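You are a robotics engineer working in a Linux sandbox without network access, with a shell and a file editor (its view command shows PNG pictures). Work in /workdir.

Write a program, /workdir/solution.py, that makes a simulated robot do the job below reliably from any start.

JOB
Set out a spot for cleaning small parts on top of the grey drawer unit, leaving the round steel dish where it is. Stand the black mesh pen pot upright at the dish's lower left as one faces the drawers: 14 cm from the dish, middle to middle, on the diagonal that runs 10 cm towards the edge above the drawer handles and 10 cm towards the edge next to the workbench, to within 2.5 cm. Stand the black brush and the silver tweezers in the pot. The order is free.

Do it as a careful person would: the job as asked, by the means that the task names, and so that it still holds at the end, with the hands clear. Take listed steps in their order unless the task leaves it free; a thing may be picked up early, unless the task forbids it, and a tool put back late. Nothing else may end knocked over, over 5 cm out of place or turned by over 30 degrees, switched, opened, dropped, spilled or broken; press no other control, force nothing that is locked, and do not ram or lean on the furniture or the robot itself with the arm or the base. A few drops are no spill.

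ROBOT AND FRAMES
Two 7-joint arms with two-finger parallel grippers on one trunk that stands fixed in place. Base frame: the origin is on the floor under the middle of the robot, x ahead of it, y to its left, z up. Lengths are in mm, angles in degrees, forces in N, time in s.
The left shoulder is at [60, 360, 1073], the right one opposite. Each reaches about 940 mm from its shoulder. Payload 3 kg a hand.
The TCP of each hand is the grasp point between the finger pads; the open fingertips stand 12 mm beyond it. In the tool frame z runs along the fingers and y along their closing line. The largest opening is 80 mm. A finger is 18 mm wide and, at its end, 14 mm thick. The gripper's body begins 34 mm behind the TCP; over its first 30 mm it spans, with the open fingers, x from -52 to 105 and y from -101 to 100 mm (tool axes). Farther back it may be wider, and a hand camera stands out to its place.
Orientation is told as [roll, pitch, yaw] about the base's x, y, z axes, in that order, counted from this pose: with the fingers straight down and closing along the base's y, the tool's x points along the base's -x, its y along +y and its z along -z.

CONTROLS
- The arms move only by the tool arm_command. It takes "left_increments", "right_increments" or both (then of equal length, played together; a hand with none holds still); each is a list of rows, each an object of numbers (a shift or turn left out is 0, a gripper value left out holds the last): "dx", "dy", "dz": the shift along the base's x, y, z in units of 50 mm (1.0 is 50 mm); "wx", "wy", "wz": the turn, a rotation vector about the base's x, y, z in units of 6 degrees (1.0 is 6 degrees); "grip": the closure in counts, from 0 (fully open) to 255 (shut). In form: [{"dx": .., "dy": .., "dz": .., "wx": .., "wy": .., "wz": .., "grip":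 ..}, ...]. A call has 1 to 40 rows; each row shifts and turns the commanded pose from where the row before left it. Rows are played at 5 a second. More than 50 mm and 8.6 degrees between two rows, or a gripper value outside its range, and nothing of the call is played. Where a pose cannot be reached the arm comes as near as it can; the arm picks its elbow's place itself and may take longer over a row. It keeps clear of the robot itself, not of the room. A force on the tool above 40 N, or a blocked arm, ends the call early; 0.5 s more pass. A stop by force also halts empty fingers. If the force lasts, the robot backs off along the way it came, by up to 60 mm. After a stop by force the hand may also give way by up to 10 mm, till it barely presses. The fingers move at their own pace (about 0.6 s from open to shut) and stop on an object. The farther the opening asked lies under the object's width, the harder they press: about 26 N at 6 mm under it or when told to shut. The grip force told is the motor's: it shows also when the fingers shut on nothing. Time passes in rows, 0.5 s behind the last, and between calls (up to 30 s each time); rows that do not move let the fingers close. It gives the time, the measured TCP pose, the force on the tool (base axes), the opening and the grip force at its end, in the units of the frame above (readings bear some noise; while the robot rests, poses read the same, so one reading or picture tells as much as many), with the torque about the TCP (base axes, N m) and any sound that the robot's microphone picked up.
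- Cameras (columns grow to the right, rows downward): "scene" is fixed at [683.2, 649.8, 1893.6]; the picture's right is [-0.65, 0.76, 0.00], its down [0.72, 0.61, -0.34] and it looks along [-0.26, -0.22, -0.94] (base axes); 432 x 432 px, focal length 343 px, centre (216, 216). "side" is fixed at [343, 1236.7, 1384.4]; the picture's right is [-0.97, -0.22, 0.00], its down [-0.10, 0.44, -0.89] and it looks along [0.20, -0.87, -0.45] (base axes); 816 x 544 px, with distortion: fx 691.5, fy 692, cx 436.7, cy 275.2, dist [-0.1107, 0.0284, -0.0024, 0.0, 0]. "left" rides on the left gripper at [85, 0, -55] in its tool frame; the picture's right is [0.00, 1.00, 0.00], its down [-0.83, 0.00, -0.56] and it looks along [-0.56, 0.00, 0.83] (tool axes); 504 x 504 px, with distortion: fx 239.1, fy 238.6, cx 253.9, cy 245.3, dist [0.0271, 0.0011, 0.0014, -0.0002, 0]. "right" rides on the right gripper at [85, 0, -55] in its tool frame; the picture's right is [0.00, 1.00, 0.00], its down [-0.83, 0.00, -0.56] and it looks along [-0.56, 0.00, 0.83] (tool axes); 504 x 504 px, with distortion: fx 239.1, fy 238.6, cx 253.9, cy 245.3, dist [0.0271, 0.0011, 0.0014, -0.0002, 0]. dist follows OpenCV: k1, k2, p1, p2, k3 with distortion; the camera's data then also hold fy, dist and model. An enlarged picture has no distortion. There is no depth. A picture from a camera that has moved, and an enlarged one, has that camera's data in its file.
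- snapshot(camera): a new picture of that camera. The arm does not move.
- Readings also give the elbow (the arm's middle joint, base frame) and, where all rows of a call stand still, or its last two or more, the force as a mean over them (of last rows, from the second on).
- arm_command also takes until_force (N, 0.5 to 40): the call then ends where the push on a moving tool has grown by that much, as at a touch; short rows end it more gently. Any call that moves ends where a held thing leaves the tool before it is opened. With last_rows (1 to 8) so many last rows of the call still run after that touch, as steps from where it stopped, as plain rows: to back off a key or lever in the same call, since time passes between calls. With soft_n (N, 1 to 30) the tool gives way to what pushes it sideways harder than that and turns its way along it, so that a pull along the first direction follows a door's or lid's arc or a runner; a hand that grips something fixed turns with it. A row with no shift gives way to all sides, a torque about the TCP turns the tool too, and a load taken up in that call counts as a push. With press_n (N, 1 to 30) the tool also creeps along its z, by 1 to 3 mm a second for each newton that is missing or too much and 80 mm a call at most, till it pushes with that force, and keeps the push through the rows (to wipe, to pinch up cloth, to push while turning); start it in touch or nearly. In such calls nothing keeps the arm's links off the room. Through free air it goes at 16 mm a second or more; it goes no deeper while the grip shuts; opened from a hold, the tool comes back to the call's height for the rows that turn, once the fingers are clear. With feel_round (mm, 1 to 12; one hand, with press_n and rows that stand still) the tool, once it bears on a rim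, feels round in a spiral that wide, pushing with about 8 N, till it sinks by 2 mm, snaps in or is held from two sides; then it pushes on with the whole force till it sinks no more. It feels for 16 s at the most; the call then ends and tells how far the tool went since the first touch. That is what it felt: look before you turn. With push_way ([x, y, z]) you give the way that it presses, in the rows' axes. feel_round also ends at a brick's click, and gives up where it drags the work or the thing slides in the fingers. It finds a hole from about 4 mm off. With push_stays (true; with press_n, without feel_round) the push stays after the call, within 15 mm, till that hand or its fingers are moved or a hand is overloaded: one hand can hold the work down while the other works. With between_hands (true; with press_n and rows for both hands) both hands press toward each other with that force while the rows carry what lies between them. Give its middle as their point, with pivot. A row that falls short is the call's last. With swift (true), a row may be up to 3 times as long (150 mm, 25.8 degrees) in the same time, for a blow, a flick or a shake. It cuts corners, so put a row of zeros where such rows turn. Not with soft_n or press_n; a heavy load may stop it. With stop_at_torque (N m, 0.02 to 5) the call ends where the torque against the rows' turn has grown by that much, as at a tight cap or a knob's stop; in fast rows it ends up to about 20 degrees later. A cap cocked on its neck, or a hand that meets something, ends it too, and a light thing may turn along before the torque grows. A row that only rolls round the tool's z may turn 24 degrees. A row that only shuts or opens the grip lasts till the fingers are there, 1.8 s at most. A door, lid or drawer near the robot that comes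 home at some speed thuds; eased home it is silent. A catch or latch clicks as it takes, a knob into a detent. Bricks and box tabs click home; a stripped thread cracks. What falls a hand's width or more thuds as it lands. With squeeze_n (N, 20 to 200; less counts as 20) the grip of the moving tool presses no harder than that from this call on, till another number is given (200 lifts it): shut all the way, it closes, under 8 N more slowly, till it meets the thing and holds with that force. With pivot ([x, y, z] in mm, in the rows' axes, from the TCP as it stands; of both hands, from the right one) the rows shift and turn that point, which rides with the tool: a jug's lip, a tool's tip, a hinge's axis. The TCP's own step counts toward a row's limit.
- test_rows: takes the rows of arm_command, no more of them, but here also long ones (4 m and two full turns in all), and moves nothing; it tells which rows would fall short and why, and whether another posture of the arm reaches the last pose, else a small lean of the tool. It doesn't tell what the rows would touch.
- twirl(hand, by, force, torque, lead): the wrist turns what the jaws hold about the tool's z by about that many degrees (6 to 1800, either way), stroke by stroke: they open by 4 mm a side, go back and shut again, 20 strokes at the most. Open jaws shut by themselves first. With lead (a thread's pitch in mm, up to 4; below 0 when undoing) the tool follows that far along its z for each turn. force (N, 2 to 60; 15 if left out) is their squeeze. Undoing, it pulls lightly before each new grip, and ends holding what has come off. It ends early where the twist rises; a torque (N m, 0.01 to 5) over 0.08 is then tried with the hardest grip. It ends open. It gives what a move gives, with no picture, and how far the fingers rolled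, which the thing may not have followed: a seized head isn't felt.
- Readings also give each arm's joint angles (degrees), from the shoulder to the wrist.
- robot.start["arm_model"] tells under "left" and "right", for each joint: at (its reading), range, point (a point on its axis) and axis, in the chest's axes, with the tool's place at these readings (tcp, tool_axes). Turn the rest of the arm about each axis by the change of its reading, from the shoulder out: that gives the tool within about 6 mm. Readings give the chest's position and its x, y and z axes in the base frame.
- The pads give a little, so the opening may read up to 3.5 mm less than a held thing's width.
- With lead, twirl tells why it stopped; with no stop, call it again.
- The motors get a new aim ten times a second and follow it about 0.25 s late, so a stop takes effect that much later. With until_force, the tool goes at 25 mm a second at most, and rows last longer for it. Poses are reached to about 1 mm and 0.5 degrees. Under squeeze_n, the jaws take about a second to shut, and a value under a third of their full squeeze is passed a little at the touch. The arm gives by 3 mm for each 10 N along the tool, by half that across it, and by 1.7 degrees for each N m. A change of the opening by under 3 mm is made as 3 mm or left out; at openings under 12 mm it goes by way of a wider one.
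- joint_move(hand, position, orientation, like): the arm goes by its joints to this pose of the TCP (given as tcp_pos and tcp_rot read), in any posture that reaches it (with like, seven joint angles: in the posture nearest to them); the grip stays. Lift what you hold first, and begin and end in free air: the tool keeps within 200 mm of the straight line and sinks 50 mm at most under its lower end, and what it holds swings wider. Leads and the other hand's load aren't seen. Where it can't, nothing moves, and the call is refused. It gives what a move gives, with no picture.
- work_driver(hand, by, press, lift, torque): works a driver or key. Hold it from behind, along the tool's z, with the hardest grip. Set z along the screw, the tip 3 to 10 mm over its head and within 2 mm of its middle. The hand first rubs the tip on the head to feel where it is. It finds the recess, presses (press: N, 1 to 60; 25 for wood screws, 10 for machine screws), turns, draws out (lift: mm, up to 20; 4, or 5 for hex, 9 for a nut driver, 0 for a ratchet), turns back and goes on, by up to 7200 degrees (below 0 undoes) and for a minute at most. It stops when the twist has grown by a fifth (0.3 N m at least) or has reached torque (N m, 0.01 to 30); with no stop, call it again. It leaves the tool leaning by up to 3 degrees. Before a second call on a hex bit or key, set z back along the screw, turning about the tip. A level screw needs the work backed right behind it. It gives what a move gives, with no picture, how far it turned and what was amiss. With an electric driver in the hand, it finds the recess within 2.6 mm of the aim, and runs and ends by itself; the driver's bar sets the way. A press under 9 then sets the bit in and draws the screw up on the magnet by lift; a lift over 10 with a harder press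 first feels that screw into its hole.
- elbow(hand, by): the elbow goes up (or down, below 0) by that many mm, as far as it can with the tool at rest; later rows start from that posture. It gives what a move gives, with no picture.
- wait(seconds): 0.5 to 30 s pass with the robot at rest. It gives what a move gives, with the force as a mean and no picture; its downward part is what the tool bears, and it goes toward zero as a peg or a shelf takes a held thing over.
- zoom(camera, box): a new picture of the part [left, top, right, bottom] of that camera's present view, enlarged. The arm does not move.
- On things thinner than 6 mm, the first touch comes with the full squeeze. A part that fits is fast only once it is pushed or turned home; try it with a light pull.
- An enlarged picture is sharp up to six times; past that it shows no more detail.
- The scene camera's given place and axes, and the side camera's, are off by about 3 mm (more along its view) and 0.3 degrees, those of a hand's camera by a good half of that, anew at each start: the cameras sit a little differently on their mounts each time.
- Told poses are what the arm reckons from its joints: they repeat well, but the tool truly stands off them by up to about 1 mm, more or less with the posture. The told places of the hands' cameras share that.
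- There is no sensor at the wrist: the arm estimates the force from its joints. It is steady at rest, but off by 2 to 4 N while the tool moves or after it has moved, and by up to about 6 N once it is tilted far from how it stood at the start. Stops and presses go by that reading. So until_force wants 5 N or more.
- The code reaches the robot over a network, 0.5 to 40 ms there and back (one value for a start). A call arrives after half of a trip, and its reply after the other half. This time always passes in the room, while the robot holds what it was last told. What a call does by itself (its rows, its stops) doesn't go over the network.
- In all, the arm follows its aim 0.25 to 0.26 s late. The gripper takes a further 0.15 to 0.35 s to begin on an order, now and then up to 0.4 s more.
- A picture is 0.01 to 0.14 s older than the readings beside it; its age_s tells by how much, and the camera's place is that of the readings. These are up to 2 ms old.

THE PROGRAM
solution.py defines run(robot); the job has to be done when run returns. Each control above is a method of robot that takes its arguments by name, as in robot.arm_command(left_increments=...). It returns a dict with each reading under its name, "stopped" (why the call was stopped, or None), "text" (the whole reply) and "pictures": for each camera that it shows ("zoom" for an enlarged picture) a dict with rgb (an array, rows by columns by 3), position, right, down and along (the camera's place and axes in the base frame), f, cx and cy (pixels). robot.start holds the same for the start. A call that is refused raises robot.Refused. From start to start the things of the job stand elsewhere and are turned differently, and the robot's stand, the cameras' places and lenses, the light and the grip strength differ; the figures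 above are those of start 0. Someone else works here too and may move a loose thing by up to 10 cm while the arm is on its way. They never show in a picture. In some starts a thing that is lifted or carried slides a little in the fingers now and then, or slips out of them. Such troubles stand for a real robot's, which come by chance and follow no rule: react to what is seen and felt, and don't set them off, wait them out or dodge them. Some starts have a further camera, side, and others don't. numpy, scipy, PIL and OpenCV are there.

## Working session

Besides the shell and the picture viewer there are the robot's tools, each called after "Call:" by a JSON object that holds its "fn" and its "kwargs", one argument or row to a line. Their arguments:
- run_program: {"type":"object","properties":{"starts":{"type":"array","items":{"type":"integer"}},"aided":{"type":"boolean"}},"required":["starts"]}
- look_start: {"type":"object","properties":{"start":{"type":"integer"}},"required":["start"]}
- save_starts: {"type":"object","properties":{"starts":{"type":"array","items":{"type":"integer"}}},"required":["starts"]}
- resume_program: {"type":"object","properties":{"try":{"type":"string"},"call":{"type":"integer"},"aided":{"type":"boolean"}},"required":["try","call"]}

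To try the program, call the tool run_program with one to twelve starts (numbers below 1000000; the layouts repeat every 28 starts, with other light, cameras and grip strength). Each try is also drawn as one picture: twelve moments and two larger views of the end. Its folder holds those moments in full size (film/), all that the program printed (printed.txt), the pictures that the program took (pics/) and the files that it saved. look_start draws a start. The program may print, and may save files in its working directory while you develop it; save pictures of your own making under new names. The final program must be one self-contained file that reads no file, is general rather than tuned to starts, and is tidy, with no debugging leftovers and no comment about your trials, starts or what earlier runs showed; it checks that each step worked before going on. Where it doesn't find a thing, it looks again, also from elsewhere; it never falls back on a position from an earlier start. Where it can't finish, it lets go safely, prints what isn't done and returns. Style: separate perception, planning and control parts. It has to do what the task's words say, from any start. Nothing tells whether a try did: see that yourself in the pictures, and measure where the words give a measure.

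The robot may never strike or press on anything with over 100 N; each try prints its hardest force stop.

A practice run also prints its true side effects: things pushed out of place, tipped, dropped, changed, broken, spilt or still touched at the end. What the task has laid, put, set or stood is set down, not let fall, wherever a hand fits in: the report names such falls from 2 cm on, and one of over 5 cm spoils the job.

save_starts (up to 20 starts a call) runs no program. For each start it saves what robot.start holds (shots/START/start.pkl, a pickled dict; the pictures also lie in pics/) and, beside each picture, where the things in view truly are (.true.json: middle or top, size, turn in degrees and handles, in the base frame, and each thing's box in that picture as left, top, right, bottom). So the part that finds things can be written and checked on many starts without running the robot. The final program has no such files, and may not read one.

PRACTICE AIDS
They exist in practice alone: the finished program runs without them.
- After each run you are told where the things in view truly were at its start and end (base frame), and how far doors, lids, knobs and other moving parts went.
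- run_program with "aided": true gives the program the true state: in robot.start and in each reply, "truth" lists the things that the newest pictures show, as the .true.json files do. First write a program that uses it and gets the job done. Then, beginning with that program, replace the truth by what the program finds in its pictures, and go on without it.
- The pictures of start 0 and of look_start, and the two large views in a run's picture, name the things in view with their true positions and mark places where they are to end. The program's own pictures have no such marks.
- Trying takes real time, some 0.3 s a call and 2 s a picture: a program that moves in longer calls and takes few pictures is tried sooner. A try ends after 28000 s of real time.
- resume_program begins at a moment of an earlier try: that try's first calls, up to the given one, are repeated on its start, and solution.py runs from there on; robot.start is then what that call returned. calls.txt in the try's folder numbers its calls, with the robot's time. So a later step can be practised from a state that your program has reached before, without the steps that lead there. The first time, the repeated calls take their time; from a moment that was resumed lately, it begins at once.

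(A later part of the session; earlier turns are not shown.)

```bash
cd /workdir && cat src/1_see.py
```

```text
# ------------------------------------------------------------------------------------------
# Perception. Scores run from 0 (nothing there) to about 1 (a perfect match).
# ------------------------------------------------------------------------------------------

STICK_Z = TOP_Z + 4.0
ENOUGH = 0.5                # the score from which a thing counts as found
ON_DISH = 0.4               # the same for a stick on the dish, which mirrors it
CLOSE = 30.0                # the reach of a search round a known place
AROUND = direction(np.arange(0.0, 360, 10))


@dataclass
class Find:
    """A thing's place as one picture shows it, and how well the picture matches."""
    place: object
    score: float


class View:
    """One picture as the logarithm of its brightness; NaN stands for what is not seen."""

    def __init__(self, picture, offset=0.0):
        self.position = np.array(picture["position"], float) + offset
        self.axes = np.array([picture[axis] for axis in ("right", "down", "along")], float)
        self.focal = np.array([picture["f"], picture.get("fy", picture["f"])])
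        self.middle = np.array([picture["cx"], picture["cy"]]) - 0.5
        self.lens = picture.get("dist", np.zeros(5))
        self.light = np.log(np.asarray(picture["rgb"], np.float32).mean(axis=2) + 8)

    def project(self, points):
        x, y, depth = np.moveaxis((points - self.position) @ self.axes.T, -1, 0)
        depth = np.where(np.hypot(x, y) < 2.5 * depth, depth, np.nan)
        x, y = x / depth, y / depth
        k1, k2, p1, p2, k3 = self.lens
        r2 = x * x + y * y
        radial = 1 + r2 * (k1 + r2 * (k2 + r2 * k3))
        bent = [x * radial + 2 * p1 * x * y + p2 * (r2 + 2 * x * x),
                y * radial + p1 * (r2 + 2 * y * y) + 2 * p2 * x * y]
        return np.stack(bent, axis=-1) * self.focal + self.middle

    def without(self, outlines):
        """The picture less what lies in or behind the hulls of these sets of points."""
        mask = np.zeros(self.light.shape, np.uint8)
        for outline in outlines:
            pixels = self.project(outline)
            pixels = pixels[np.isfinite(pixels[:, 0])]
            if len(pixels) > 2:
                cv2.fillConvexPoly(mask, cv2.convexHull(np.round(pixels).astype(np.int32)), 1)
        view = copy(self)
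        view.light = np.where(cv2.dilate(mask, disc(5)) > 0, np.nan, self.light)
        return view

    def sample(self, points):
        pixels = np.nan_to_num(self.project(points), nan=-9.0)
        return ndimage.map_coordinates(self.light, [pixels[..., 1], pixels[..., 0]],
                                       order=1, cval=np.nan)


class Layer:
    """A feature image and the points of a pattern (x along its heading) where it is high or low."""

    def __init__(self, feature, high, low, weight=1.0):
        self.soft, self.sharp = (cv2.GaussianBlur(feature.astype(np.float32), (0, 0), blur)
                                 for blur in (1.0, 0.5))
        self.points = np.vstack([high, low])
        self.weights = weight * np.repeat([1 / len(high), -1 / len(low)], [len(high), len(low)])

    def turned(self, heading):
        return self.points @ direction(np.array([heading, heading + 90]))[:, :2]

    def response(self, heading, step):
        indices = np.round(self.turned(heading) / step).astype(int)
        half = np.abs(indices).max(axis=0)
        kernel = np.zeros(2 * half + 1, np.float32)
        np.add.at(kernel, tuple((indices + half).T), self.weights)
        return cv2.filter2D(self.soft, -1, kernel, borderType=cv2.BORDER_REPLICATE)


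class Patch:
    """A square grid on a level plane, to which pictures are rectified."""

    def __init__(self, centre, half, step, z):
        self.step, self.z = step, z
        self.origin = np.asarray(centre, float)[:2] - half
        self.size = int(2 * half / step) + 1
        self.cells = self.grid(np.arange(self.size))

    def grid(self, indices):
        return self.origin + self.step * np.stack(np.meshgrid(indices, indices, indexing="ij"), -1)

    def rectify(self, view):
        fine = view.sample(at_height(self.grid(np.arange(2 * self.size) / 2 - 0.25), self.z))
        return fine.reshape(self.size, 2, self.size, 2).mean(axis=(1, 3))

    def read(self, image, points):
        indices = np.moveaxis((points - self.origin) / self.step, -1, 0)
        return ndimage.map_coordinates(image, indices, order=1, mode="nearest")

    def match(self, layers, headings, allowed, tries=6):
        """The place [x, y, heading] where the layers' pattern fits best."""
        peaks = []
        for heading in headings:
            response = sum(layer.response(heading, self.step) for layer in layers)
            response = np.where(allowed(heading), response, -1)
            best = np.unravel_index(response.argmax(), response.shape)
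            peaks.append((response[best], *self.cells[best], heading))

        def misfit(place):
            return -sum(self.read(layer.sharp, place[:2] + layer.turned(place[2])) @ layer.weights
                        for layer in layers)

        spread = np.vstack([np.zeros(3), np.diag([2 * self.step, 2 * self.step, 1.5])])
        fits = [optimize.minimize(misfit, peak[1:], method="Nelder-Mead",
                                  options={"initial_simplex": peak[1:] + spread, "xatol": 0.1})
                for peak in np.array(sorted(peaks, reverse=True)[:tries])]
        best = min(fits, key=lambda fit: fit.fun)
        return Find(best.x, -best.fun)


def filled(image, value):
    return np.where(np.isnan(image), value, image).astype(np.float32)


def mirrored(xs, ys):
    xs, ys = np.broadcast_arrays(xs, ys)
    return np.vstack([np.column_stack([xs, side * ys]) for side in (-1, 1)])


def disc(diameter):
    return cv2.getStructuringElement(cv2.MORPH_ELLIPSE, (diameter, diameter))


# -- the unit's top and the bench ----------------------------------------------------------

def top_outline(margin):
    """Points along the three edges of the top that stand out against the floor."""
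    depth, width = TOP_HALF
    across = np.arange(5.0, width - 10, 10)
    return np.vstack([mirrored(np.arange(10 - depth, depth - 5, 10), width + margin),
                      mirrored(depth + margin, across)])


def find_top(views):
    """The top is brighter than what lies beyond its front and sides; its back meets the wall."""
    patch = Patch((550.0, 0.0), 950.0, 5.0, TOP_Z)
    total, count = np.zeros((2, patch.size, patch.size), np.float32)
    for view in views:
        light = patch.rectify(view)
        seen = np.isfinite(light).astype(np.float32)
        near = [cv2.GaussianBlur(image, (0, 0), 3.0) for image in (filled(light, 0), seen)]
        total += np.clip(filled(light - near[0] / np.maximum(near[1], 1e-3), 0) / 0.12, -0.5, 0.5)
        count += seen
    edges = Layer(total / np.maximum(count, 1), top_outline(-7.0), top_outline(7.0))
    best = patch.match([edges], np.arange(0.0, 360, 2),
                       lambda heading: patch.cells @ direction(heading)[:2] < TOP_HALF[0] / 2)
    return Find(Top(best.place[:2], best.place[2]), best.score)


def map_gear(view, top):
    """The distance from equipment on the bench: wherever no bare bench is seen, cables apart."""
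    patch = Patch((0.0, 0.0), 900.0, 6.0, TOP_Z)
    light = view.sample(at_height(top.base(patch.cells), TOP_Z))
    front, left = np.moveaxis(patch.cells, -1, 0)
    level = np.nanmedian(light[(np.abs(patch.cells) < TOP_HALF).all(axis=-1)])
    taken = (left > TOP_HALF[1] + 55) & (front < TOP_HALF[0] + 200) & ~(light > level - 0.35)
    taken = ndimage.binary_opening(taken, disc(7))
    distances = patch.step * (ndimage.distance_transform_edt(~taken)
                              - ndimage.distance_transform_edt(taken))
    return lambda local: patch.read(distances, local)


# -- the round things ----------------------------------------------------------------------

def ring_contrast(view, centres, bright, dark, full):
    """For each centre and bearing: how much brighter one circle (radius, z) is than another."""
    light = [view.sample(at_height(centres, 0)[:, None] + radius * AROUND + np.multiply.outer(z, UP))
             for radius, z in (bright, dark)]
    return np.clip((light[0] - light[1]) / full, -0.6, 1)


def pot_contrast(view, centres, blur):
    """The pot's foot and rim, each darker than what is seen just outside it."""
    facing = (view.position[:2] - centres) @ AROUND[:, :2].T > POT.radius
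    foot_z, rim_z = np.where(facing, TOP_Z + 1, POT_BAND_Z), POT.rim_z - 2
    return np.hstack([
        ring_contrast(view, centres, (POT.radius + blur, foot_z), (POT.radius - blur, foot_z), 0.45),
        ring_contrast(view, centres, (POT.radius + blur + 1, rim_z), (POT.radius - 1.5, rim_z), 0.45)])


def dish_contrast(view, centres, blur):
    """The dish's wall, darker than its floor and than the top beside its rim."""
    return np.hstack([
        ring_contrast(view, centres, (DISH_FLOOR_RADIUS - blur, TOP_Z + 2),
                      (DISH_FLOOR_RADIUS + blur, TOP_Z + 4), 0.3),
        ring_contrast(view, centres, (DISH.radius + blur, DISH.rim_z),
                      (DISH.radius - blur, DISH.rim_z), 0.3)])


def find_round(view, contrast, top, near, reach, least_seen=0.7):
    """The middle of a round thing, searched from coarse to fine."""
    for step, blur in ((5.0, 4.0), (1.0, 2.5)):
        centres = Patch(near, reach, step, TOP_Z).cells.reshape(-1, 2)
        values = contrast(view, centres, blur)
        seen = np.maximum(np.isfinite(values).sum(axis=1), least_seen * values.shape[1])
        scores = np.where(top.inset(centres) > 0, np.nansum(values, axis=1) / seen, 0)
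        best = scores >= scores.max() - 0.02 * (step == 1)
        near, reach = centres[best].mean(axis=0), 7.0
    return Find(near, scores.max())


# -- the sticks ----------------------------------------------------------------------------

def tweezers_layers(light, seen, on_top):
    """Two blades that part from the joint, often bright, with a shadow between them."""
    xs, beyond = np.arange(-59.0, 56, 2), np.arange(63.0, 73, 2)
    gap = np.interp(xs, [-63, 9, 60], [0.5, 4.4, 4.0])
    ridges = np.clip(cv2.morphologyEx(light, cv2.MORPH_TOPHAT, disc(5)) / 0.1, 0, 1)
    shadow = np.clip(cv2.morphologyEx(light, cv2.MORPH_BLACKHAT, disc(17)) / 0.3, 0, 1)
    between = np.vstack([mirrored(xs, 0.0), mirrored(xs, np.maximum(gap - 2.5, 0))])
    ends = [mirrored(-beyond - 4, y) for y in (0.5, 1.5)] + [mirrored(beyond - 4, y) for y in (0.5, 4)]
    return [Layer(np.where(seen, ridges, 0.2), mirrored(xs, gap),
                  np.vstack([mirrored(xs, gap + 3), mirrored(xs[gap > 3], 0.5)]), 0.6),
            Layer(np.where(on_top, shadow, 0.3), between,
                  np.vstack([mirrored(xs, gap + 6), *ends]), 0.6)]


def bar_layers(feature, on_top):
    """A bar of a stick's size in which the feature is high."""
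    xs, beyond = np.arange(-61.0, 62, 2), np.array([-70.0, -67, -64.5, 64.5, 67, 70])
    around = [mirrored(xs, y) for y in (8.5, 11.5)] + [mirrored(beyond, y) for y in (1, 2.5, 4)]
    return [Layer(np.where(on_top, np.clip(feature, 0, 1), 0.5),
                  np.vstack([mirrored(xs, y) for y in (1.5, 4)]), np.vstack(around))]


def match_stick(patch, light, kind, inset, allowed):
    """The place [x, y, heading] of a stick's shape in a rectified picture."""
    seen = np.isfinite(light)
    if not (seen & allowed).any():
        return Find(np.zeros(3), 0.0)
    nearest = ndimage.distance_transform_edt(~seen, return_distances=False, return_indices=True)
    light, on_top = light[tuple(nearest)].astype(np.float32), seen & (inset > 0)
    match = partial(patch.match, allowed=lambda _: allowed)
    if kind is BRUSH:
        dark = cv2.morphologyEx(light, cv2.MORPH_BLACKHAT, disc(27)) / 0.8
        return match(bar_layers(dark, on_top), np.arange(0.0, 180, 6))
    best = match(tweezers_layers(light, seen, on_top), np.arange(0.0, 360, 4))
    if best.score < 0.63:                   # lying flat, they show only as a bar of fine detail
        fine, coarse = (cv2.GaussianBlur(light, (0, 0), blur) for blur in (0.7, 2.0))
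        flat = match(bar_layers(np.abs(fine - coarse) / 0.045, seen & (inset > 6)),
                     np.arange(0.0, 180, 4))
        best = max(best, flat, key=lambda found: found.score)
    return best


def find_stick(view, kind, top, near, reach):
    """The tweezers or the brush, lying with its middle within reach of a point."""
    patch = Patch(near, reach + 80, 1.0, STICK_Z)
    inset = top.inset(patch.cells)
    allowed = (inset > 0) & (np.abs(patch.cells - near).max(axis=-1) <= reach)
    best = match_stick(patch, patch.rectify(view), kind, inset, allowed)
    centre, heading = best.place[:2], best.place[2]
    if kind is BRUSH and best.score > 0:
        return Find(oriented_brush(view, top, centre, heading), best.score)
    return Find(Stick.lying(kind, centre, heading), best.score)


def oriented_brush(view, top, centre, heading):
    """The brush with its tufted end as the head, placed by the end of its flat handle."""
    along, across = np.arange(-110.0, 110.1, 0.5), np.arange(-12.0, 12.1, 0.5)
    points = at_height(centre, STICK_Z) + along[:, None, None] * direction(heading) \
        + across[:, None] * direction(heading + 90)
    light = view.sample(points)
    soft = ndimage.gaussian_filter(light, 1.2)
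    rough = np.minimum(np.abs(np.roll(soft, 2, 0) - np.roll(soft, -3, 0)), 0.2)
    rough = rough[:, np.abs(across) < 7].mean(axis=1) + 0.004
    tufts = np.nan_to_num(np.log(rough / np.median(rough[np.abs(along) < 20]) / 1.6))
    if (tufts * np.sign(along))[(np.abs(along) > 30) & (np.abs(along) < 57)].sum() > 0:
        heading, light, points = heading + 180, light[::-1], points[::-1]
    handle = light[:, np.abs(across) < 3].mean(axis=1)
    rise = np.nan_to_num(np.roll(handle, -3) - np.roll(handle, 3))
    rise[(along < 45) | (along > 106) | (top.inset(points[:, 0]) < 5)] = 0
    shift = along[rise.argmax()] - BRUSH.length / 2 if rise.max() > 0.35 else 0.0
    return Stick.lying(BRUSH, centre + shift * direction(heading)[:2], heading)


def dish_patch(dish):
    return Patch(dish, 140.0, 1.0, PROPPED_Z)


def find_on_dish(view, empty, kind, world):
    """A stick in or across the dish, in what differs from a picture of the empty dish."""
    patch = dish_patch(world.dish)
    best = match_stick(patch, patch.rectify(view) - empty, kind, world.top.inset(patch.cells),
                       distance(patch.cells, world.dish) < DISH.radius + 20)
    return Find(Stick.lying(kind, best.place[:2], best.place[2], PROPPED_Z), best.score)


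def mouth_picture(view, pot):
    """What is seen through the pot's mouth, against the brightness of the top around it."""
    patch = Patch(pot, 60.0, 1.0, POT.rim_z)
    light, radius = patch.rectify(view), distance(patch.cells, pot)
    light = ndimage.gaussian_filter(light, 1.3)
    return np.where(radius < POT_WALL_RADIUS - 4, light - np.nanmedian(light[radius > 50]), np.nan)


def changed_area(before, after):
    """The area of the pot's mouth that has turned clearly brighter or darker."""
    return sum(int((sign * after - ndimage.maximum_filter(filled(sign * before, 9), 4) > 0.1).sum())
               for sign in (1, -1))


def find_thing(view, thing, world, near, reach, enough=ENOUGH):
    """The place of a thing whose middle lies within reach of a point, or None."""
    if thing in KINDS:
        found = find_stick(view.without(world.outlines(thing)), thing, world.top, near, reach)
    else:
        contrast = pot_contrast if thing is POT else dish_contrast
        found = find_round(view, contrast, world.top, near, reach)
    return found.place if found.score > enough else None


class Eyes:
    """Takes the pictures, and keeps what is known of the things up to date."""

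    def __init__(self, body):
        self.body = body
        self.scene = View(body.robot.start["pictures"]["scene"])
        self.offset = np.zeros(3)           # the scene camera's error, as a hand camera shows it
        self.aligned = False
        self.mouth = None
        self.empty_dish = None

    def view(self, picture, offset=0.0):
        arms = self.body.arms().values()
        return View(picture, offset).without([part for arm in arms for part in arm.outlines()])

    def snapshot(self, camera):
        return self.view(self.body.snapshot(camera), self.offset * (camera == "scene"))

    def zoom(self, centre, reach):
        """The scene camera's enlarged view of things whose middle is within reach of a point."""
        bounds = np.vstack([ring(centre, reach + 75, TOP_Z), ring(centre, reach + 45, POT.rim_z)])
        pixels, limits = self.scene.project(bounds - self.offset), self.scene.light.shape[::-1]
        size = int(min(np.ptp(pixels, axis=0).max(), *limits))
        corner = np.clip((pixels.min(axis=0) + pixels.max(axis=0) - size) / 2, 0,
                         np.subtract(limits, size)).astype(int)
        return self.view(self.body.zoom("scene", [*corner, *(corner + size)]), self.offset)

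    def find_room(self, views):
        """The top and the bench's equipment in these views, the first from above; or None."""
        found = find_top(views)
        return World(found.place, map_gear(views[0], found.place)) if found.score > 0.4 else None

    def survey(self, world, things):
        """Finds the things with the scene camera, and tells which it could not."""
        zoom = cache(lambda x, y, reach: self.zoom((x, y), reach))
        known = {thing: world.places.pop(thing) for thing in things if thing in world.places}
        tiles = [(world.top.base(spot), 135.0) for spot in product((200, 0, -200), (0, 175, -175))]
        for thing in things:
            areas = [(middle_of(known[thing]), CLOSE)] if thing in known else []
            for centre, reach in areas + (tiles if thing in KINDS else [(world.top.centre, 400.0)]):
                place = find_thing(zoom(*centre, reach), thing, world, centre, reach)
                if place is not None and distance(middle_of(place), centre) > CLOSE / 2:
                    centre, reach = middle_of(place), CLOSE
                    place = find_thing(zoom(*centre, reach), thing, world, centre, reach)
                if place is None:
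                    continue
                if thing is POT:
                    self.mouth = mouth_picture(zoom(*centre, reach), place)
                elif thing is DISH and self.empty_dish is None:
                    self.empty_dish = dish_patch(place).rectify(zoom(*centre, reach))
                elif thing in KINDS and thing in known \
                        and distance(place.centre, known[thing].centre) < CLOSE / 2:
                    place = place.pointing_like(known[thing])
                world.places[thing] = place
                break
        return [thing for thing in things if thing not in world.places]

    def search_dish(self, world, kind):
        """Tells whether a stick is found on the dish."""
        view = self.zoom(world.dish, CLOSE).without(world.outlines(DISH))
        found = find_on_dish(view, self.empty_dish, kind, world)
        if found.score > ON_DISH:
            world.places[kind] = found.place
        return kind in world.places

    def search(self, side, world, things, spot):
        """Finds the things round a spot with a hand camera, and tells which it could not."""
        view = self.snapshot(side)
        for thing in things:
            place = find_thing(view, thing, world, spot, 190.0)
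            if place is not None:
                world.places[thing] = place
        return [thing for thing in things if thing not in world.places]

    def refine(self, side, world, thing):
        """Measures a thing from close by, and tells whether it is still where it was."""
        view, known = self.snapshot(side), world.places[thing]
        points = known.points(20, 5.0) if thing in KINDS else ring(known, thing.radius, TOP_Z)
        seen = np.isfinite(view.without(world.outlines(thing)).sample(points))
        if seen.mean() < 0.8 or thing in KINDS and known.propped:
            return True
        place = find_thing(view, thing, world, middle_of(known), 25.0, 0.75 * ENOUGH)
        if place is None:
            return False
        turn = 0.0
        if thing in KINDS:
            place = place.pointing_like(known)
            turn = abs(wrap(place.heading - known.heading))
            if not seen[[0, -1]].all():     # with an end out of sight, lengthwise it is a guess
                lengthwise = (place.centre - known.centre) @ known.axis[:2]
                place += -np.clip(lengthwise, -20, 20) * known.axis
        shift = middle_of(place) - middle_of(known)
        stayed = np.linalg.norm(shift) < 16 and turn < 8
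        if stayed and not self.aligned:
            self.aligned, self.offset = True, at_height(shift, 0)
            world.places = {other: there + shift for other, there in world.places.items()}
        world.places[thing] = place
        return stayed

    def rim_below(self, side, world):
        """The pot's middle, from as much of its rim as a hand over its mouth can see; or None."""
        found = find_round(self.snapshot(side), pot_contrast, world.top, world.pot, 10.0, 0.15)
        return found.place if found.score > ENOUGH else None

    def glance(self, world, thing):
        """Measures a thing anew with the scene camera, if the arms leave it in sight."""
        near = middle_of(world.places[thing])
        place = find_thing(self.zoom(near, 110.0), thing, world, near, 110.0)
        if place is not None:
            world.places[thing] = place
```

```bash
cd /workdir && cat src/2_plan.py
```

```text
# ------------------------------------------------------------------------------------------
# Planning. Costs under 1 are comfortable, and an infinite cost rules a path out.
# ------------------------------------------------------------------------------------------

PARK = {"left": make_pose([330, 380, 1180], 0), "right": make_pose([330, -380, 1180], 0)}
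TRAVEL_Z, CARRY_Z = TOP_Z + 210.0, TOP_Z + 60.0
HOVER = 75.0                # height over a grip from which the hand camera first checks it
STICK_OPENINGS = (36.0, 24.0)
RIM_OPENING = 30.0
RAKE_OPENING = 50.0
TIP_GAP = 1.8               # between the fingertips and the top when gripping a lying thing
EASY_REACH = 760.0          # from a shoulder, for a hand with its fingers straight down
DOUBTFUL = 20.0             # the cost of a path that the arm's model cannot follow
NO_LOAD = np.zeros((0, 4))


@dataclass
class Plan:
    """A way to a first pose of work (route), the poses of the work, and the posture after it."""
    side: str
    route: np.ndarray
    work: np.ndarray
    joints: np.ndarray
    cost: float
    choice: object = None


@dataclass(frozen=True)
class Pinch:
    """A grip on a lying stick, this far from its head."""
    along: float
    pitch: float
    flipped: bool = False
    opening: float = STICK_OPENINGS[0]
    tilt: float = 0.0

    def pose(self, stick):
        yaw, spot = stick.heading + 180 * (not self.flipped), stick.head + self.along * stick.axis
        pose = lowered(make_pose(spot, yaw, self.pitch, self.tilt), self.opening)
        across = direction(yaw + 90)
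        off_line = (to_base(pose, FINGERTIPS).mean(axis=0) - spot) @ across
        return shifted(pose, stick.propped * (DISH_FLOOR_Z - TOP_Z) * UP - off_line * across)


@dataclass(frozen=True)
class Rake:
    """The open fingertips beside a lying stick, to draw it away across its length."""
    towards: float                          # counted from the stick's heading
    behind: float
    pitch: float
    flipped: bool
    opening: float = RAKE_OPENING

    def way(self, stick):
        return direction(stick.heading + self.towards)

    def pose(self, stick):
        spot = at_height(stick.centre, TOP_Z) - self.behind * self.way(stick)
        yaw = stick.heading + self.towards + 180 * self.flipped
        return lowered(holding_pose(FINGERTIPS.mean(axis=0), spot, yaw, self.pitch), self.opening)


@dataclass(frozen=True)
class RimGrip:
    """A grip on the pot's wall from above, at this bearing from its middle."""
    around: float
    depth: float
    flipped: bool
    opening: float = RIM_OPENING

    def pose(self, pot):
        position = at_height(pot, POT.rim_z - self.depth) + POT_WALL_RADIUS * direction(self.around)
        return make_pose(position, self.around + (90 if self.flipped else -90))


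def lowered(pose, opening):
    """The pose at the height where the open fingertips just clear the top."""
    corners = np.vstack([FINGERTIPS + [0, side * (opening / 2 + 14), 0] for side in (-1, 1)])
    return shifted(pose, UP * (TOP_Z + TIP_GAP - to_base(pose, corners)[:, 2].min()))


def shortfall(value, wanted, needed):
    """A cost that is 0 from the wanted value up, 1 at the needed one and infinite below."""
    return np.where(value < needed, np.inf, np.clip((wanted - value) / (wanted - needed), 0, 1) ** 2)


def subdivide(paths, shift, turn):
    """The poses along straight legs between waypoints, no more than a shift and a turn apart."""
    legs = []
    for start, end in zip(np.moveaxis(paths[..., :-1, :], -2, 0),
                          np.moveaxis(paths[..., 1:, :], -2, 0)):
        span = end - start
        count = max(np.linalg.norm(span[..., :3], axis=-1).max() / shift,
                    np.linalg.norm(span[..., 3:], axis=-1).max() / turn, 1)
        shares = np.linspace(0, 1, int(np.ceil(count)) + 1)[1:, None]
        legs.append(start[..., None, :] + shares * span[..., None, :])
    return np.concatenate(legs, axis=-2)


def column_distance(beside, above):
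    """Distance from an upright solid, given how far points lie beside it and above it."""
    return np.where((beside > 0) & (above > 0), np.hypot(beside, above), np.maximum(beside, above))


def room_distance(world, points):
    """Distance of points from the wall behind the unit and the equipment on the bench."""
    local = world.top.local(points)
    gear = column_distance(world.gear(local), points[..., 2] - BENCH_GEAR_Z)
    return np.minimum(local[..., 0] + TOP_HALF[0] + WALL_GAP, gear)


def things_distance(world, points, ignore=()):
    """Distance of points from the things on the top."""
    z = points[..., 2]
    gaps = [np.full(z.shape, 1e3)]
    if world.dish is not None:
        radius = distance(points, world.dish)
        wall = np.maximum(radius - DISH.radius, DISH_FLOOR_RADIUS - radius)
        gaps.append(column_distance(wall, z - DISH.rim_z))
    if world.pot is not None and POT not in ignore:
        wall = np.abs(distance(points, world.pot) - POT_WALL_RADIUS) - 2.0
        gaps.append(column_distance(wall, z - POT.rim_z))
        gaps += [segment_distance(points, stick.head, stick.foot) - stick.kind.width / 2
                 for stick in world.standing if stick.kind not in ignore]
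    for stick in world.lying:
        if stick.kind not in ignore:
            beside = segment_distance(points[..., :2], stick.head[:2], stick.foot[:2])
            gaps.append(column_distance(beside - stick.kind.width / 2,
                                        z - TOP_Z - stick.kind.height))
    return np.min(gaps, axis=0)


def stick_load(pose, stick):
    """Balls in the tool frame that cover a stick gripped at this pose, from head to foot."""
    points = to_tool(pose, stick.points(13))
    return np.column_stack([points, np.full(len(points), stick.kind.width / 2)])


def pot_load(pose, pot):
    """Balls in the tool frame that cover the foot of the pot gripped at this pose."""
    points = to_tool(pose, ring(pot, POT.radius - 4, TOP_Z + 4, 12))
    return np.column_stack([points, np.full(len(points), 4.0)])


def holding_pose(point, place, yaw, pitch):
    """The pose of this orientation that brings a point of the tool frame to a place."""
    pose = make_pose(place, yaw, pitch)
    return shifted(pose, -tool_axes(pose) @ point)


def settled(kind, pose, load, pot):
    """How a stick let go at this pose comes to lean across the pot, relative to the pot."""
    ends = to_base(pose, load[[0, -1], :3]) - at_height(pot, 0)
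    rest, foot = (at_height(direction(bearing(end - other / 2)) * (POT_WALL_RADIUS - 5), z)
                  for end, other, z in zip(ends, ends[::-1], (POT.rim_z, POT_FLOOR_Z)))
    return Stick(kind, foot + kind.length * (rest - foot) / np.linalg.norm(rest - foot), foot)


class Planner:
    """Chooses among candidate poses the ones that an arm reaches with the most room to spare.

    Some variety in the costs makes it choose differently after a step has failed repeatedly.
    """

    def __init__(self, world, arms, variety=0.0):
        self.world, self.arms, self.variety = world, arms, variety
        self.random = np.random.default_rng(int(100 * variety))

    def supposing(self, places):
        """A planner for the case that things stand at these places."""
        return Planner(replace(self.world, places={**self.world.places, **places}), self.arms)

    def after(self, plan):
        """A planner for the moment at which this plan has been carried out."""
        arm = replace(self.arms[plan.side], pose=plan.work[-1], joints=plan.joints)
        return Planner(self.world, {**self.arms, plan.side: arm})

    # -- rating ------------------------------------------------------------------------

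    def hand_cost(self, poses, opening, load=NO_LOAD, ignore=()):
        """How closely the hand and its load pass the room and the things, for each path."""
        balls = np.vstack([HAND_BALLS, finger_balls(opening), load])
        points = to_base(poses, balls[:, :3])
        room = (room_distance(self.world, points) - balls[:, 3]).min(axis=(-1, -2))
        things = (things_distance(self.world, points, ignore) - balls[:, 3]).min(axis=(-1, -2))
        floor = (points[..., 2] - balls[:, 3])[..., :len(HAND_BALLS)].min(axis=(-1, -2)) - TOP_Z
        return 2 * shortfall(room, 55, 8) + 2 * shortfall(things, 14, 2) + shortfall(floor, 12, 4)

    def arm_cost(self, side, poses, ignore=()):
        """How near the arm comes to its limits, the room and the other arm; and its last posture."""
        arm = self.arms[side]
        other = next(state for name, state in self.arms.items() if name != side).balls()
        other = other[other[:, 3] > 20]
        joints, axes = np.tile(arm.joints, (len(poses), 1)), tool_axes(poses)
        postures, misses, links = [], [], []
        for i in range(poses.shape[1]):
            joints, miss, centres = arm.chain.follow(joints, poses[:, i, :3], axes[:, i])
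            postures.append(joints)
            misses.append(miss)
            links.append(centres[:, :MOVING_LINKS])
        postures, links = np.stack(postures, 1), np.stack(links, 1)
        low, high = arm.chain.limits.T
        slack = np.minimum(postures - low, high - postures).min(axis=(1, 2))
        reach = shortfall(slack, 20, 3) + 2 * shortfall(postures[..., 3].min(axis=1), 70, 36)
        reach = np.where(np.max(misses, axis=0) > 3, DOUBTFUL, np.minimum(reach, DOUBTFUL))
        radii = LINK_RADII[:MOVING_LINKS]
        room = np.minimum.reduce([room_distance(self.world, links), links[..., 2] - TOP_Z,
                                  things_distance(self.world, links, ignore)])
        room = (room - radii).min(axis=(1, 2))
        moving = np.concatenate([links, to_base(poses, np.array([[0, 0, -80.0]]))], axis=2)
        apart = np.linalg.norm(moving[..., None, :] - other[:, :3], axis=-1) - other[:, 3]
        apart = (apart.min(axis=3) - np.append(radii, 110)).min(axis=(1, 2))
        travel = np.abs(np.diff(postures, axis=1)).sum(axis=(1, 2))
        return reach + travel / 1000 + 2 * shortfall(room, 60, 15) + shortfall(apart, 100, 0), joints

    def route_cost(self, route, opening, load, ignore):
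        """The hand's cost on a route, and how badly a load would fall along it."""
        poses = subdivide(route, 20, 8)
        away = np.linalg.norm(poses[:, :3] - route[0, :3], axis=1) > 25
        poses = np.vstack([poses[away], route[-1]])
        cost = self.hand_cost(poses, opening, load, ignore)
        if len(load):
            points = to_base(poses, load[:, :3])
            middle, height = points.mean(axis=1), points[..., 2].min(axis=1) - TOP_Z
            spread = 40 + np.clip(height, 0, None) / 3
            edge = np.clip(1 - self.world.top.inset(middle) / spread, 0, 3)
            dish = np.clip(1 - (distance(middle, self.world.dish) - DISH.radius) / spread, 0, 1.5)
            cost += shortfall(height.min(), 20, 2) + (edge + dish / 2 + height / 400).sum() / 8
        return cost

    def routes(self, side, targets, loaded):
        """Ways from the present pose to each target, turning either way round, and their targets."""
        start, shoulder = self.arms[side].pose, self.arms[side].chain.shoulder
        hub = shoulder + 480 * direction(bearing(self.world.top.centre - shoulder[:2]))
        found = []
        for index, target in enumerate(targets):
            change = wrap(target[3] - start[3])
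            for turn in [change] + [change - 360 * np.sign(change)] * int(abs(change) > 30):
                end = np.array([*target[:3], start[3] + turn, *target[4:]])
                ways = []
                for height in (TRAVEL_Z, CARRY_Z)[:1 + loaded]:
                    rise, over = (shifted(p, UP * max(height - p[2], 0)) for p in (start, end))
                    ways.append([start, rise, (2 * rise + over) / 3, (rise + 2 * over) / 3, over, end])
                    if height == TRAVEL_Z:
                        via = at_height(hub, (rise[2] + over[2]) / 2)
                        ways.append([start, rise, [*via, *start[3:]], [*via, *end[3:]], over, end])
                    else:
                        stops = (end[:3] - 90 * direction(end[3]), (start[:3] + end[:3]) / 2,
                                 (start[:3] + at_height(self.world.top.centre, 0)) / 2)
                        ways += [[start, rise, [*stop[:2], rise[2], end[3], *start[4:]],
                                  [*stop[:2], *over[2:]], over, end] for stop in stops]
                if distance(start, end) < 120 and abs(turn) < 45:
                    ways.append(np.linspace(start, end, 6))
                found += [(index, np.array(way)) for way in ways]
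        return np.array([i for i, _ in found]), np.array([way for _, way in found])

    def choose(self, sides, works, costs, opening, load=NO_LOAD, ignore=(), limit=DOUBTFUL,
               choices=None, batch=32):
        """Plans for the candidate works (each some poses in a row), the best first."""
        works = np.array(works, float)
        if len(works) == 0:
            return []
        dense = subdivide(np.concatenate([works[:, :1], works], axis=1), 20, 10)
        costs = costs + self.hand_cost(dense, opening, load, ignore)
        costs += self.variety * self.random.random(len(costs))
        ranked = [i for i in np.argsort(costs, kind="stable") if np.isfinite(costs[i])]
        plans = []
        for first in range(0, len(ranked), batch):
            chosen = np.array(ranked[first:first + batch])
            for side in sides:
                which, routes = self.routes(side, works[chosen, 0], len(load) > 0)
                which = chosen[which]
                tails = works[which].copy()
                tails[..., 3] += routes[:, -1:, 3] - tails[:, :1, 3]
                paths = subdivide(np.concatenate([routes, tails], axis=1), 70, 18)
                total, joints = self.arm_cost(side, paths, ignore)
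                total += costs[which]
                for i in np.argsort(total)[:24 + 12 * len(load)]:
                    if total[i] < limit:
                        cost = total[i] + self.route_cost(routes[i], opening, load, ignore)
                        plans.append(Plan(side, routes[i, 1:], tails[i], joints[i], cost,
                                          choices and choices[which[i]]))
            plans = sorted((plan for plan in plans if plan.cost < limit), key=lambda p: p.cost)
            if plans and plans[0].cost < costs[chosen[-1]] + (2.5 if len(load) else 0.8):
                break
        return plans

    def picks(self, thing, grips, costs, sequel):
        """Plans for grips on a thing, rated together with the best of what has to follow."""
        place, rated = self.world.places[thing], []
        for opening in {grip.opening for grip in grips}:
            some = [i for i, grip in enumerate(grips) if grip.opening == opening]
            poses = np.array([grips[i].pose(place) for i in some])
            works = np.stack([shifted(poses, UP * HOVER), poses], axis=1)
            rated += [plan for side in SIDES for plan in self.choose(
                [side], works, np.array(costs)[some], opening, ignore={thing} - {POT},
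                choices=[grips[i] for i in some])]
        rated.sort(key=lambda plan: plan.cost)
        plans, tried = [], Counter()
        for plan in rated:
            if tried[plan.side, plan.choice] or tried[plan.side] >= 2 + 3 * (not plans):
                continue
            if plans and plan.cost > rated[0].cost + 1.5:
                break
            tried.update([plan.side, (plan.side, plan.choice)])
            following = sequel(self.after(plan), plan) if sequel else [plan]
            if following:
                plans.append((plan.cost + following[0].cost / 2, plan))
        return [plan for _, plan in sorted(plans, key=lambda pair: pair[0])]

    # -- moves -------------------------------------------------------------------------

    def park(self, side):
        spots = [[shifted(PARK[side], [dx, 0, 0])] for dx in (0, 50)]
        return self.choose([side], spots, np.array([0, 0.5]), self.arms[side].opening, limit=np.inf)

    def look(self, spot, height=300.0):
        """Poses that give a hand camera a view of this spot from nearly above."""
        works, costs = [], []
        for yaw, pitch, back in product(np.arange(-180.0, 180, 30), (25.0, 10.0, -10.0), (0, 15)):
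            slant = np.radians(25.0 - pitch + back)
            eye = at_height(spot, TOP_Z + height) + direction(yaw) * height * np.tan(slant)
            works.append([holding_pose(HAND_CAMERA, eye, yaw + 180, pitch)])
            costs.append(2 * slant)
        return self.choose(SIDES, works, np.array(costs), STICK_OPENINGS[0])

    # -- the pot -----------------------------------------------------------------------

    def pot_pick(self, target):
        """Grips on the pot's rim from which the same arm can also set it down at the target."""
        def carry(planner, plan):
            return planner.pot_carry(plan.side, pot_load(plan.work[-1], self.world.pot), target)

        depth = 8.0 if self.world.potted else 16.0
        grips = [RimGrip(around, depth, flipped)
                 for around, flipped in product(np.arange(0.0, 360, 20), (False, True))]
        return self.picks(POT, grips, np.zeros(len(grips)), carry)

    def pot_carry(self, side, load, target):
        """Low ways for the held pot to the target, round or else over what lies between."""
        start, middle = self.arms[side].pose, load[:, :3].mean(axis=0)
        here, there = at_height(to_base(start, middle[None])[0], TOP_Z + 4), at_height(target, TOP_Z + 4)
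        across = direction(bearing(there - here) + 90)
        paths, costs = [], []
        for turn, lift, aside in product(np.arange(-150.0, 151, 30), (12.0, 28.0, 42.0),
                                         (0, -60, 60, -120, 120, -180, 180)):
            via = (here + there) / 2 + aside * across
            if aside and self.world.top.inset(via) < POT.radius + 10:
                continue
            spots = [(here + UP * lift, 0), (via + UP * lift, turn / 2),
                     (there + UP * lift, turn), (there, turn)]
            paths.append([start] + [holding_pose(middle, spot, start[3] + by, 0) for spot, by in spots])
            costs.append(abs(turn) / 300 + abs(aside) / 300 + (lift - 12) / 15)
        paths = np.array(paths)
        total, joints = self.arm_cost(side, subdivide(paths, 60, 15), (POT,))
        total += costs + self.hand_cost(subdivide(paths[:, 1:], 15, 8), 0.0, load, (POT,))
        return [Plan(side, paths[i, 1:4], paths[i, 3:], joints[i], total[i])
                for i in np.argsort(total)[:6] if total[i] < DOUBTFUL]

    def spare_spot(self):
        """A free spot near the pot where it is out of the way."""
        world = self.world
        spots = world.top.base(list(product(np.arange(-100.0, 221, 20), np.arange(-180.0, 181, 20))))
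        room = np.min([distance(spots[:, None], stick.points()).min(axis=1) for stick in world.lying]
                      + [distance(spots, world.dish) + 60], axis=0)
        return spots[np.argmax(np.minimum(room, 200) - distance(spots, world.pot) / 10)]

    # -- the sticks --------------------------------------------------------------------

    def head_pick(self, kind):
        """Slanted grips on a stick's head, from which the same hand can stand it in the pot."""
        def insert(planner, plan):
            return planner.insertions(plan.side, kind,
                                      stick_load(plan.work[-1], self.world.places[kind]))

        if self.world.places[kind].propped:
            return []
        grips = [Pinch(kind.grip_at, pitch) for pitch in (35.0, 40.0, 30.0, 25.0)]
        return self.picks(kind, grips, [abs(grip.pitch - 35) / 20 for grip in grips], insert)

    def any_pick(self, kind, with_sequel=True):
        """Any grips on a stick that are good enough to lay it somewhere handier."""
        def lay(planner, plan):
            return planner.lay_down(plan.side, kind,
                                    stick_load(plan.work[-1], self.world.places[kind]))

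        propped = self.world.places[kind].propped
        from_end = 38.0 if propped else 14.0
        grips = [Pinch(*option) for option in product(
            np.linspace(from_end, kind.length - from_end, 5), (0.0, -15.0, 15.0, 30.0, 42.0),
            (False, True), STICK_OPENINGS)]
        if kind is BRUSH and not propped:   # its head is tall enough for a hand leaning across it
            grips += [Pinch(kind.grip_at, pitch, flipped, STICK_OPENINGS[1], tilt)
                      for pitch, flipped, tilt in product(
                          (0.0, -15.0, 15.0, 30.0), (False, True), (-20.0, -12.0, 12.0, 20.0))]
        costs = [abs(grip.along - kind.length / 2) / 150 + abs(grip.pitch) / 100
                 + abs(grip.tilt) / 20 + (STICK_OPENINGS[0] - grip.opening) / 15 for grip in grips]
        return self.picks(kind, grips, costs, lay if with_sequel else None)

    def rake_start(self, kind):
        """Places for the fingertips from which a stick that cannot be gripped is drawn free."""
        stick = self.world.places[kind]

        def stroke(planner, plan):
            return planner.rake(plan.side, kind, plan.choice)

        ways = [way for way in (90.0, -90.0) if not stick.propped and self.rake_lengths(stick, way)]
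        rakes = [Rake(*option) for option in product(
            ways, (34.0, 22.0), (0.0, -20.0, 20.0, -32.0, 32.0, -42.0, 42.0), (False, True))]
        costs = [self.hand_cost(rake.pose(stick)[None], RAKE_OPENING) + abs(rake.pitch) / 100
                 for rake in rakes]
        return self.picks(kind, rakes, costs, stroke)

    def rake_lengths(self, stick, towards):
        """Lengths by which a stick may be drawn sideways, with the cost of where it then lies."""
        def stretch(place):
            return min(distance(place.centre, arm.chain.shoulder) for arm in self.arms.values())

        world, ignore, costs = self.world, (stick.kind,), {}
        least = min(things_distance(world, stick.points(), ignore).min() - 1, 20)
        for length in np.arange(20.0, 131, 10):
            moved = stick + length * direction(stick.heading + towards)
            if things_distance(world, moved.points(), ignore).min() < least \
                    or stretch(moved) > max(stretch(stick), EASY_REACH):
                break
            grips = np.array([Pinch(along, 0.0, flipped).pose(moved)
                              for along, flipped in product((20, 60, 100), (False, True))])
            cost = self.hand_cost(grips[:, None], STICK_OPENINGS[0], ignore=ignore).min() \
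                + shortfall(world.top.inset(moved.points()).min(), 60, 0) \
                + max(stretch(moved) - EASY_REACH, 0) / 50 + abs(length - 50) / 100
            if np.isfinite(cost):
                costs[length] = float(cost)
        return costs

    def rake(self, side, kind, rake):
        """Strokes that draw the stick from where the fingertips stand, the best first."""
        start, stick, plans = self.arms[side].pose, self.world.places[kind], []
        for length, cost in self.rake_lengths(stick, rake.towards).items():
            end = shifted(start, (length + rake.behind - 14) * rake.way(stick))
            path = subdivide(np.array([[start, end]]), 15, 8)
            strain, joints = self.arm_cost(side, path, (kind,))
            cost += strain[0] + self.hand_cost(path, RAKE_OPENING, ignore=(kind,))[0]
            if cost < DOUBTFUL:
                plans.append(Plan(side, start[None], end[None], joints[0], cost,
                                  stick + length * rake.way(stick)))
        return sorted(plans, key=lambda plan: plan.cost)

    def in_the_way(self, stick):
        """Whether the pot cannot be set at its goal, or would keep the hands from this stick."""
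        if distance(stick.points(), self.world.goal).min() < POT.radius + 20:
            return True
        plans = self.supposing({POT: self.world.goal}).any_pick(stick.kind, with_sequel=False)
        return not plans or plans[0].cost > 2.5

    def lay_down(self, side, kind, load):
        """Free spots where the held stick can be laid so that its head is easy to take."""
        world, grip, middle = self.world, self.arms[side].pose, load[:, :3].mean(axis=0)
        rest_z = max(to_base(lowered(grip, 0.0), middle[None])[0, 2], LYING_Z)
        heading = bearing(tool_axes(grip) @ (load[-1, :3] - load[0, :3]))
        sticks = [Stick.lying(kind, world.top.base([front, left]), aim) for front, left, aim in product(
            np.arange(-150.0, 201, 50), np.arange(-150.0, 151, 50), np.arange(0.0, 360, 30))]
        sticks = [s for s in sticks if distance(s.points(), world.goal).min() > POT.radius + 45]
        regrips = np.array([Pinch(kind.grip_at, 35.0).pose(stick) for stick in sticks])[:, None]
        wrists = to_base(regrips[:, 0], np.array([[0, 0, -200.0]]))[:, 0]
        stretch = np.min([np.abs(distance(wrists, arm.chain.shoulder) - 480)
                          for arm in self.arms.values()], axis=0)
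        costs = stretch / 150 + 3 * self.supposing({POT: world.goal}).hand_cost(
            regrips, STICK_OPENINGS[0], ignore=(kind,))
        handy = np.flatnonzero(costs < 2)
        ends = np.array([holding_pose(middle, at_height(sticks[i].centre, rest_z),
                                      grip[3] + sticks[i].heading - heading, grip[5])
                         for i in handy]).reshape(-1, 6)
        works = np.stack([shifted(ends, UP * 40), ends], axis=1)
        return self.choose([side], works, costs[handy] + distance(ends, grip) / 600,
                           STICK_OPENINGS[0], load, (kind,))

    def insertions(self, side, kind, load):
        """Ways to slide the held stick into the pot until its foot is on the pot's floor."""
        world, foot = self.world, load[-1, :3]
        axis = (foot - load[0, :3]) / np.linalg.norm(foot - load[0, :3])
        upright = -np.degrees(np.arctan2(axis[0], axis[2]))
        spots = product((0.0, -10.0, 10.0), (0.0, -16.0, 16.0)) if world.potted else [(0.0, 0.0)]
        works, costs = [], []
        for yaw, lean, (along, aside) in product(np.arange(-180.0, 180, 15), (18.0, 10.0, 26.0), spots):
            middle = at_height(world.pot, 0) + along * direction(yaw) + aside * direction(yaw + 90)
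            stops = ((5.0, POT.rim_z + 40), (5.0, POT.rim_z + 14),
                     (48 * np.tan(np.radians(lean)), POT_FLOOR_Z + 5))
            works.append([holding_pose(foot, middle - back * direction(yaw) + z * UP, yaw, upright + lean)
                          for back, z in stops])
            costs.append(abs(lean - 18) / 30 + np.hypot(along, aside) / 60)
        return self.choose([side], works, np.array(costs), kind.release, load, (kind,))
```

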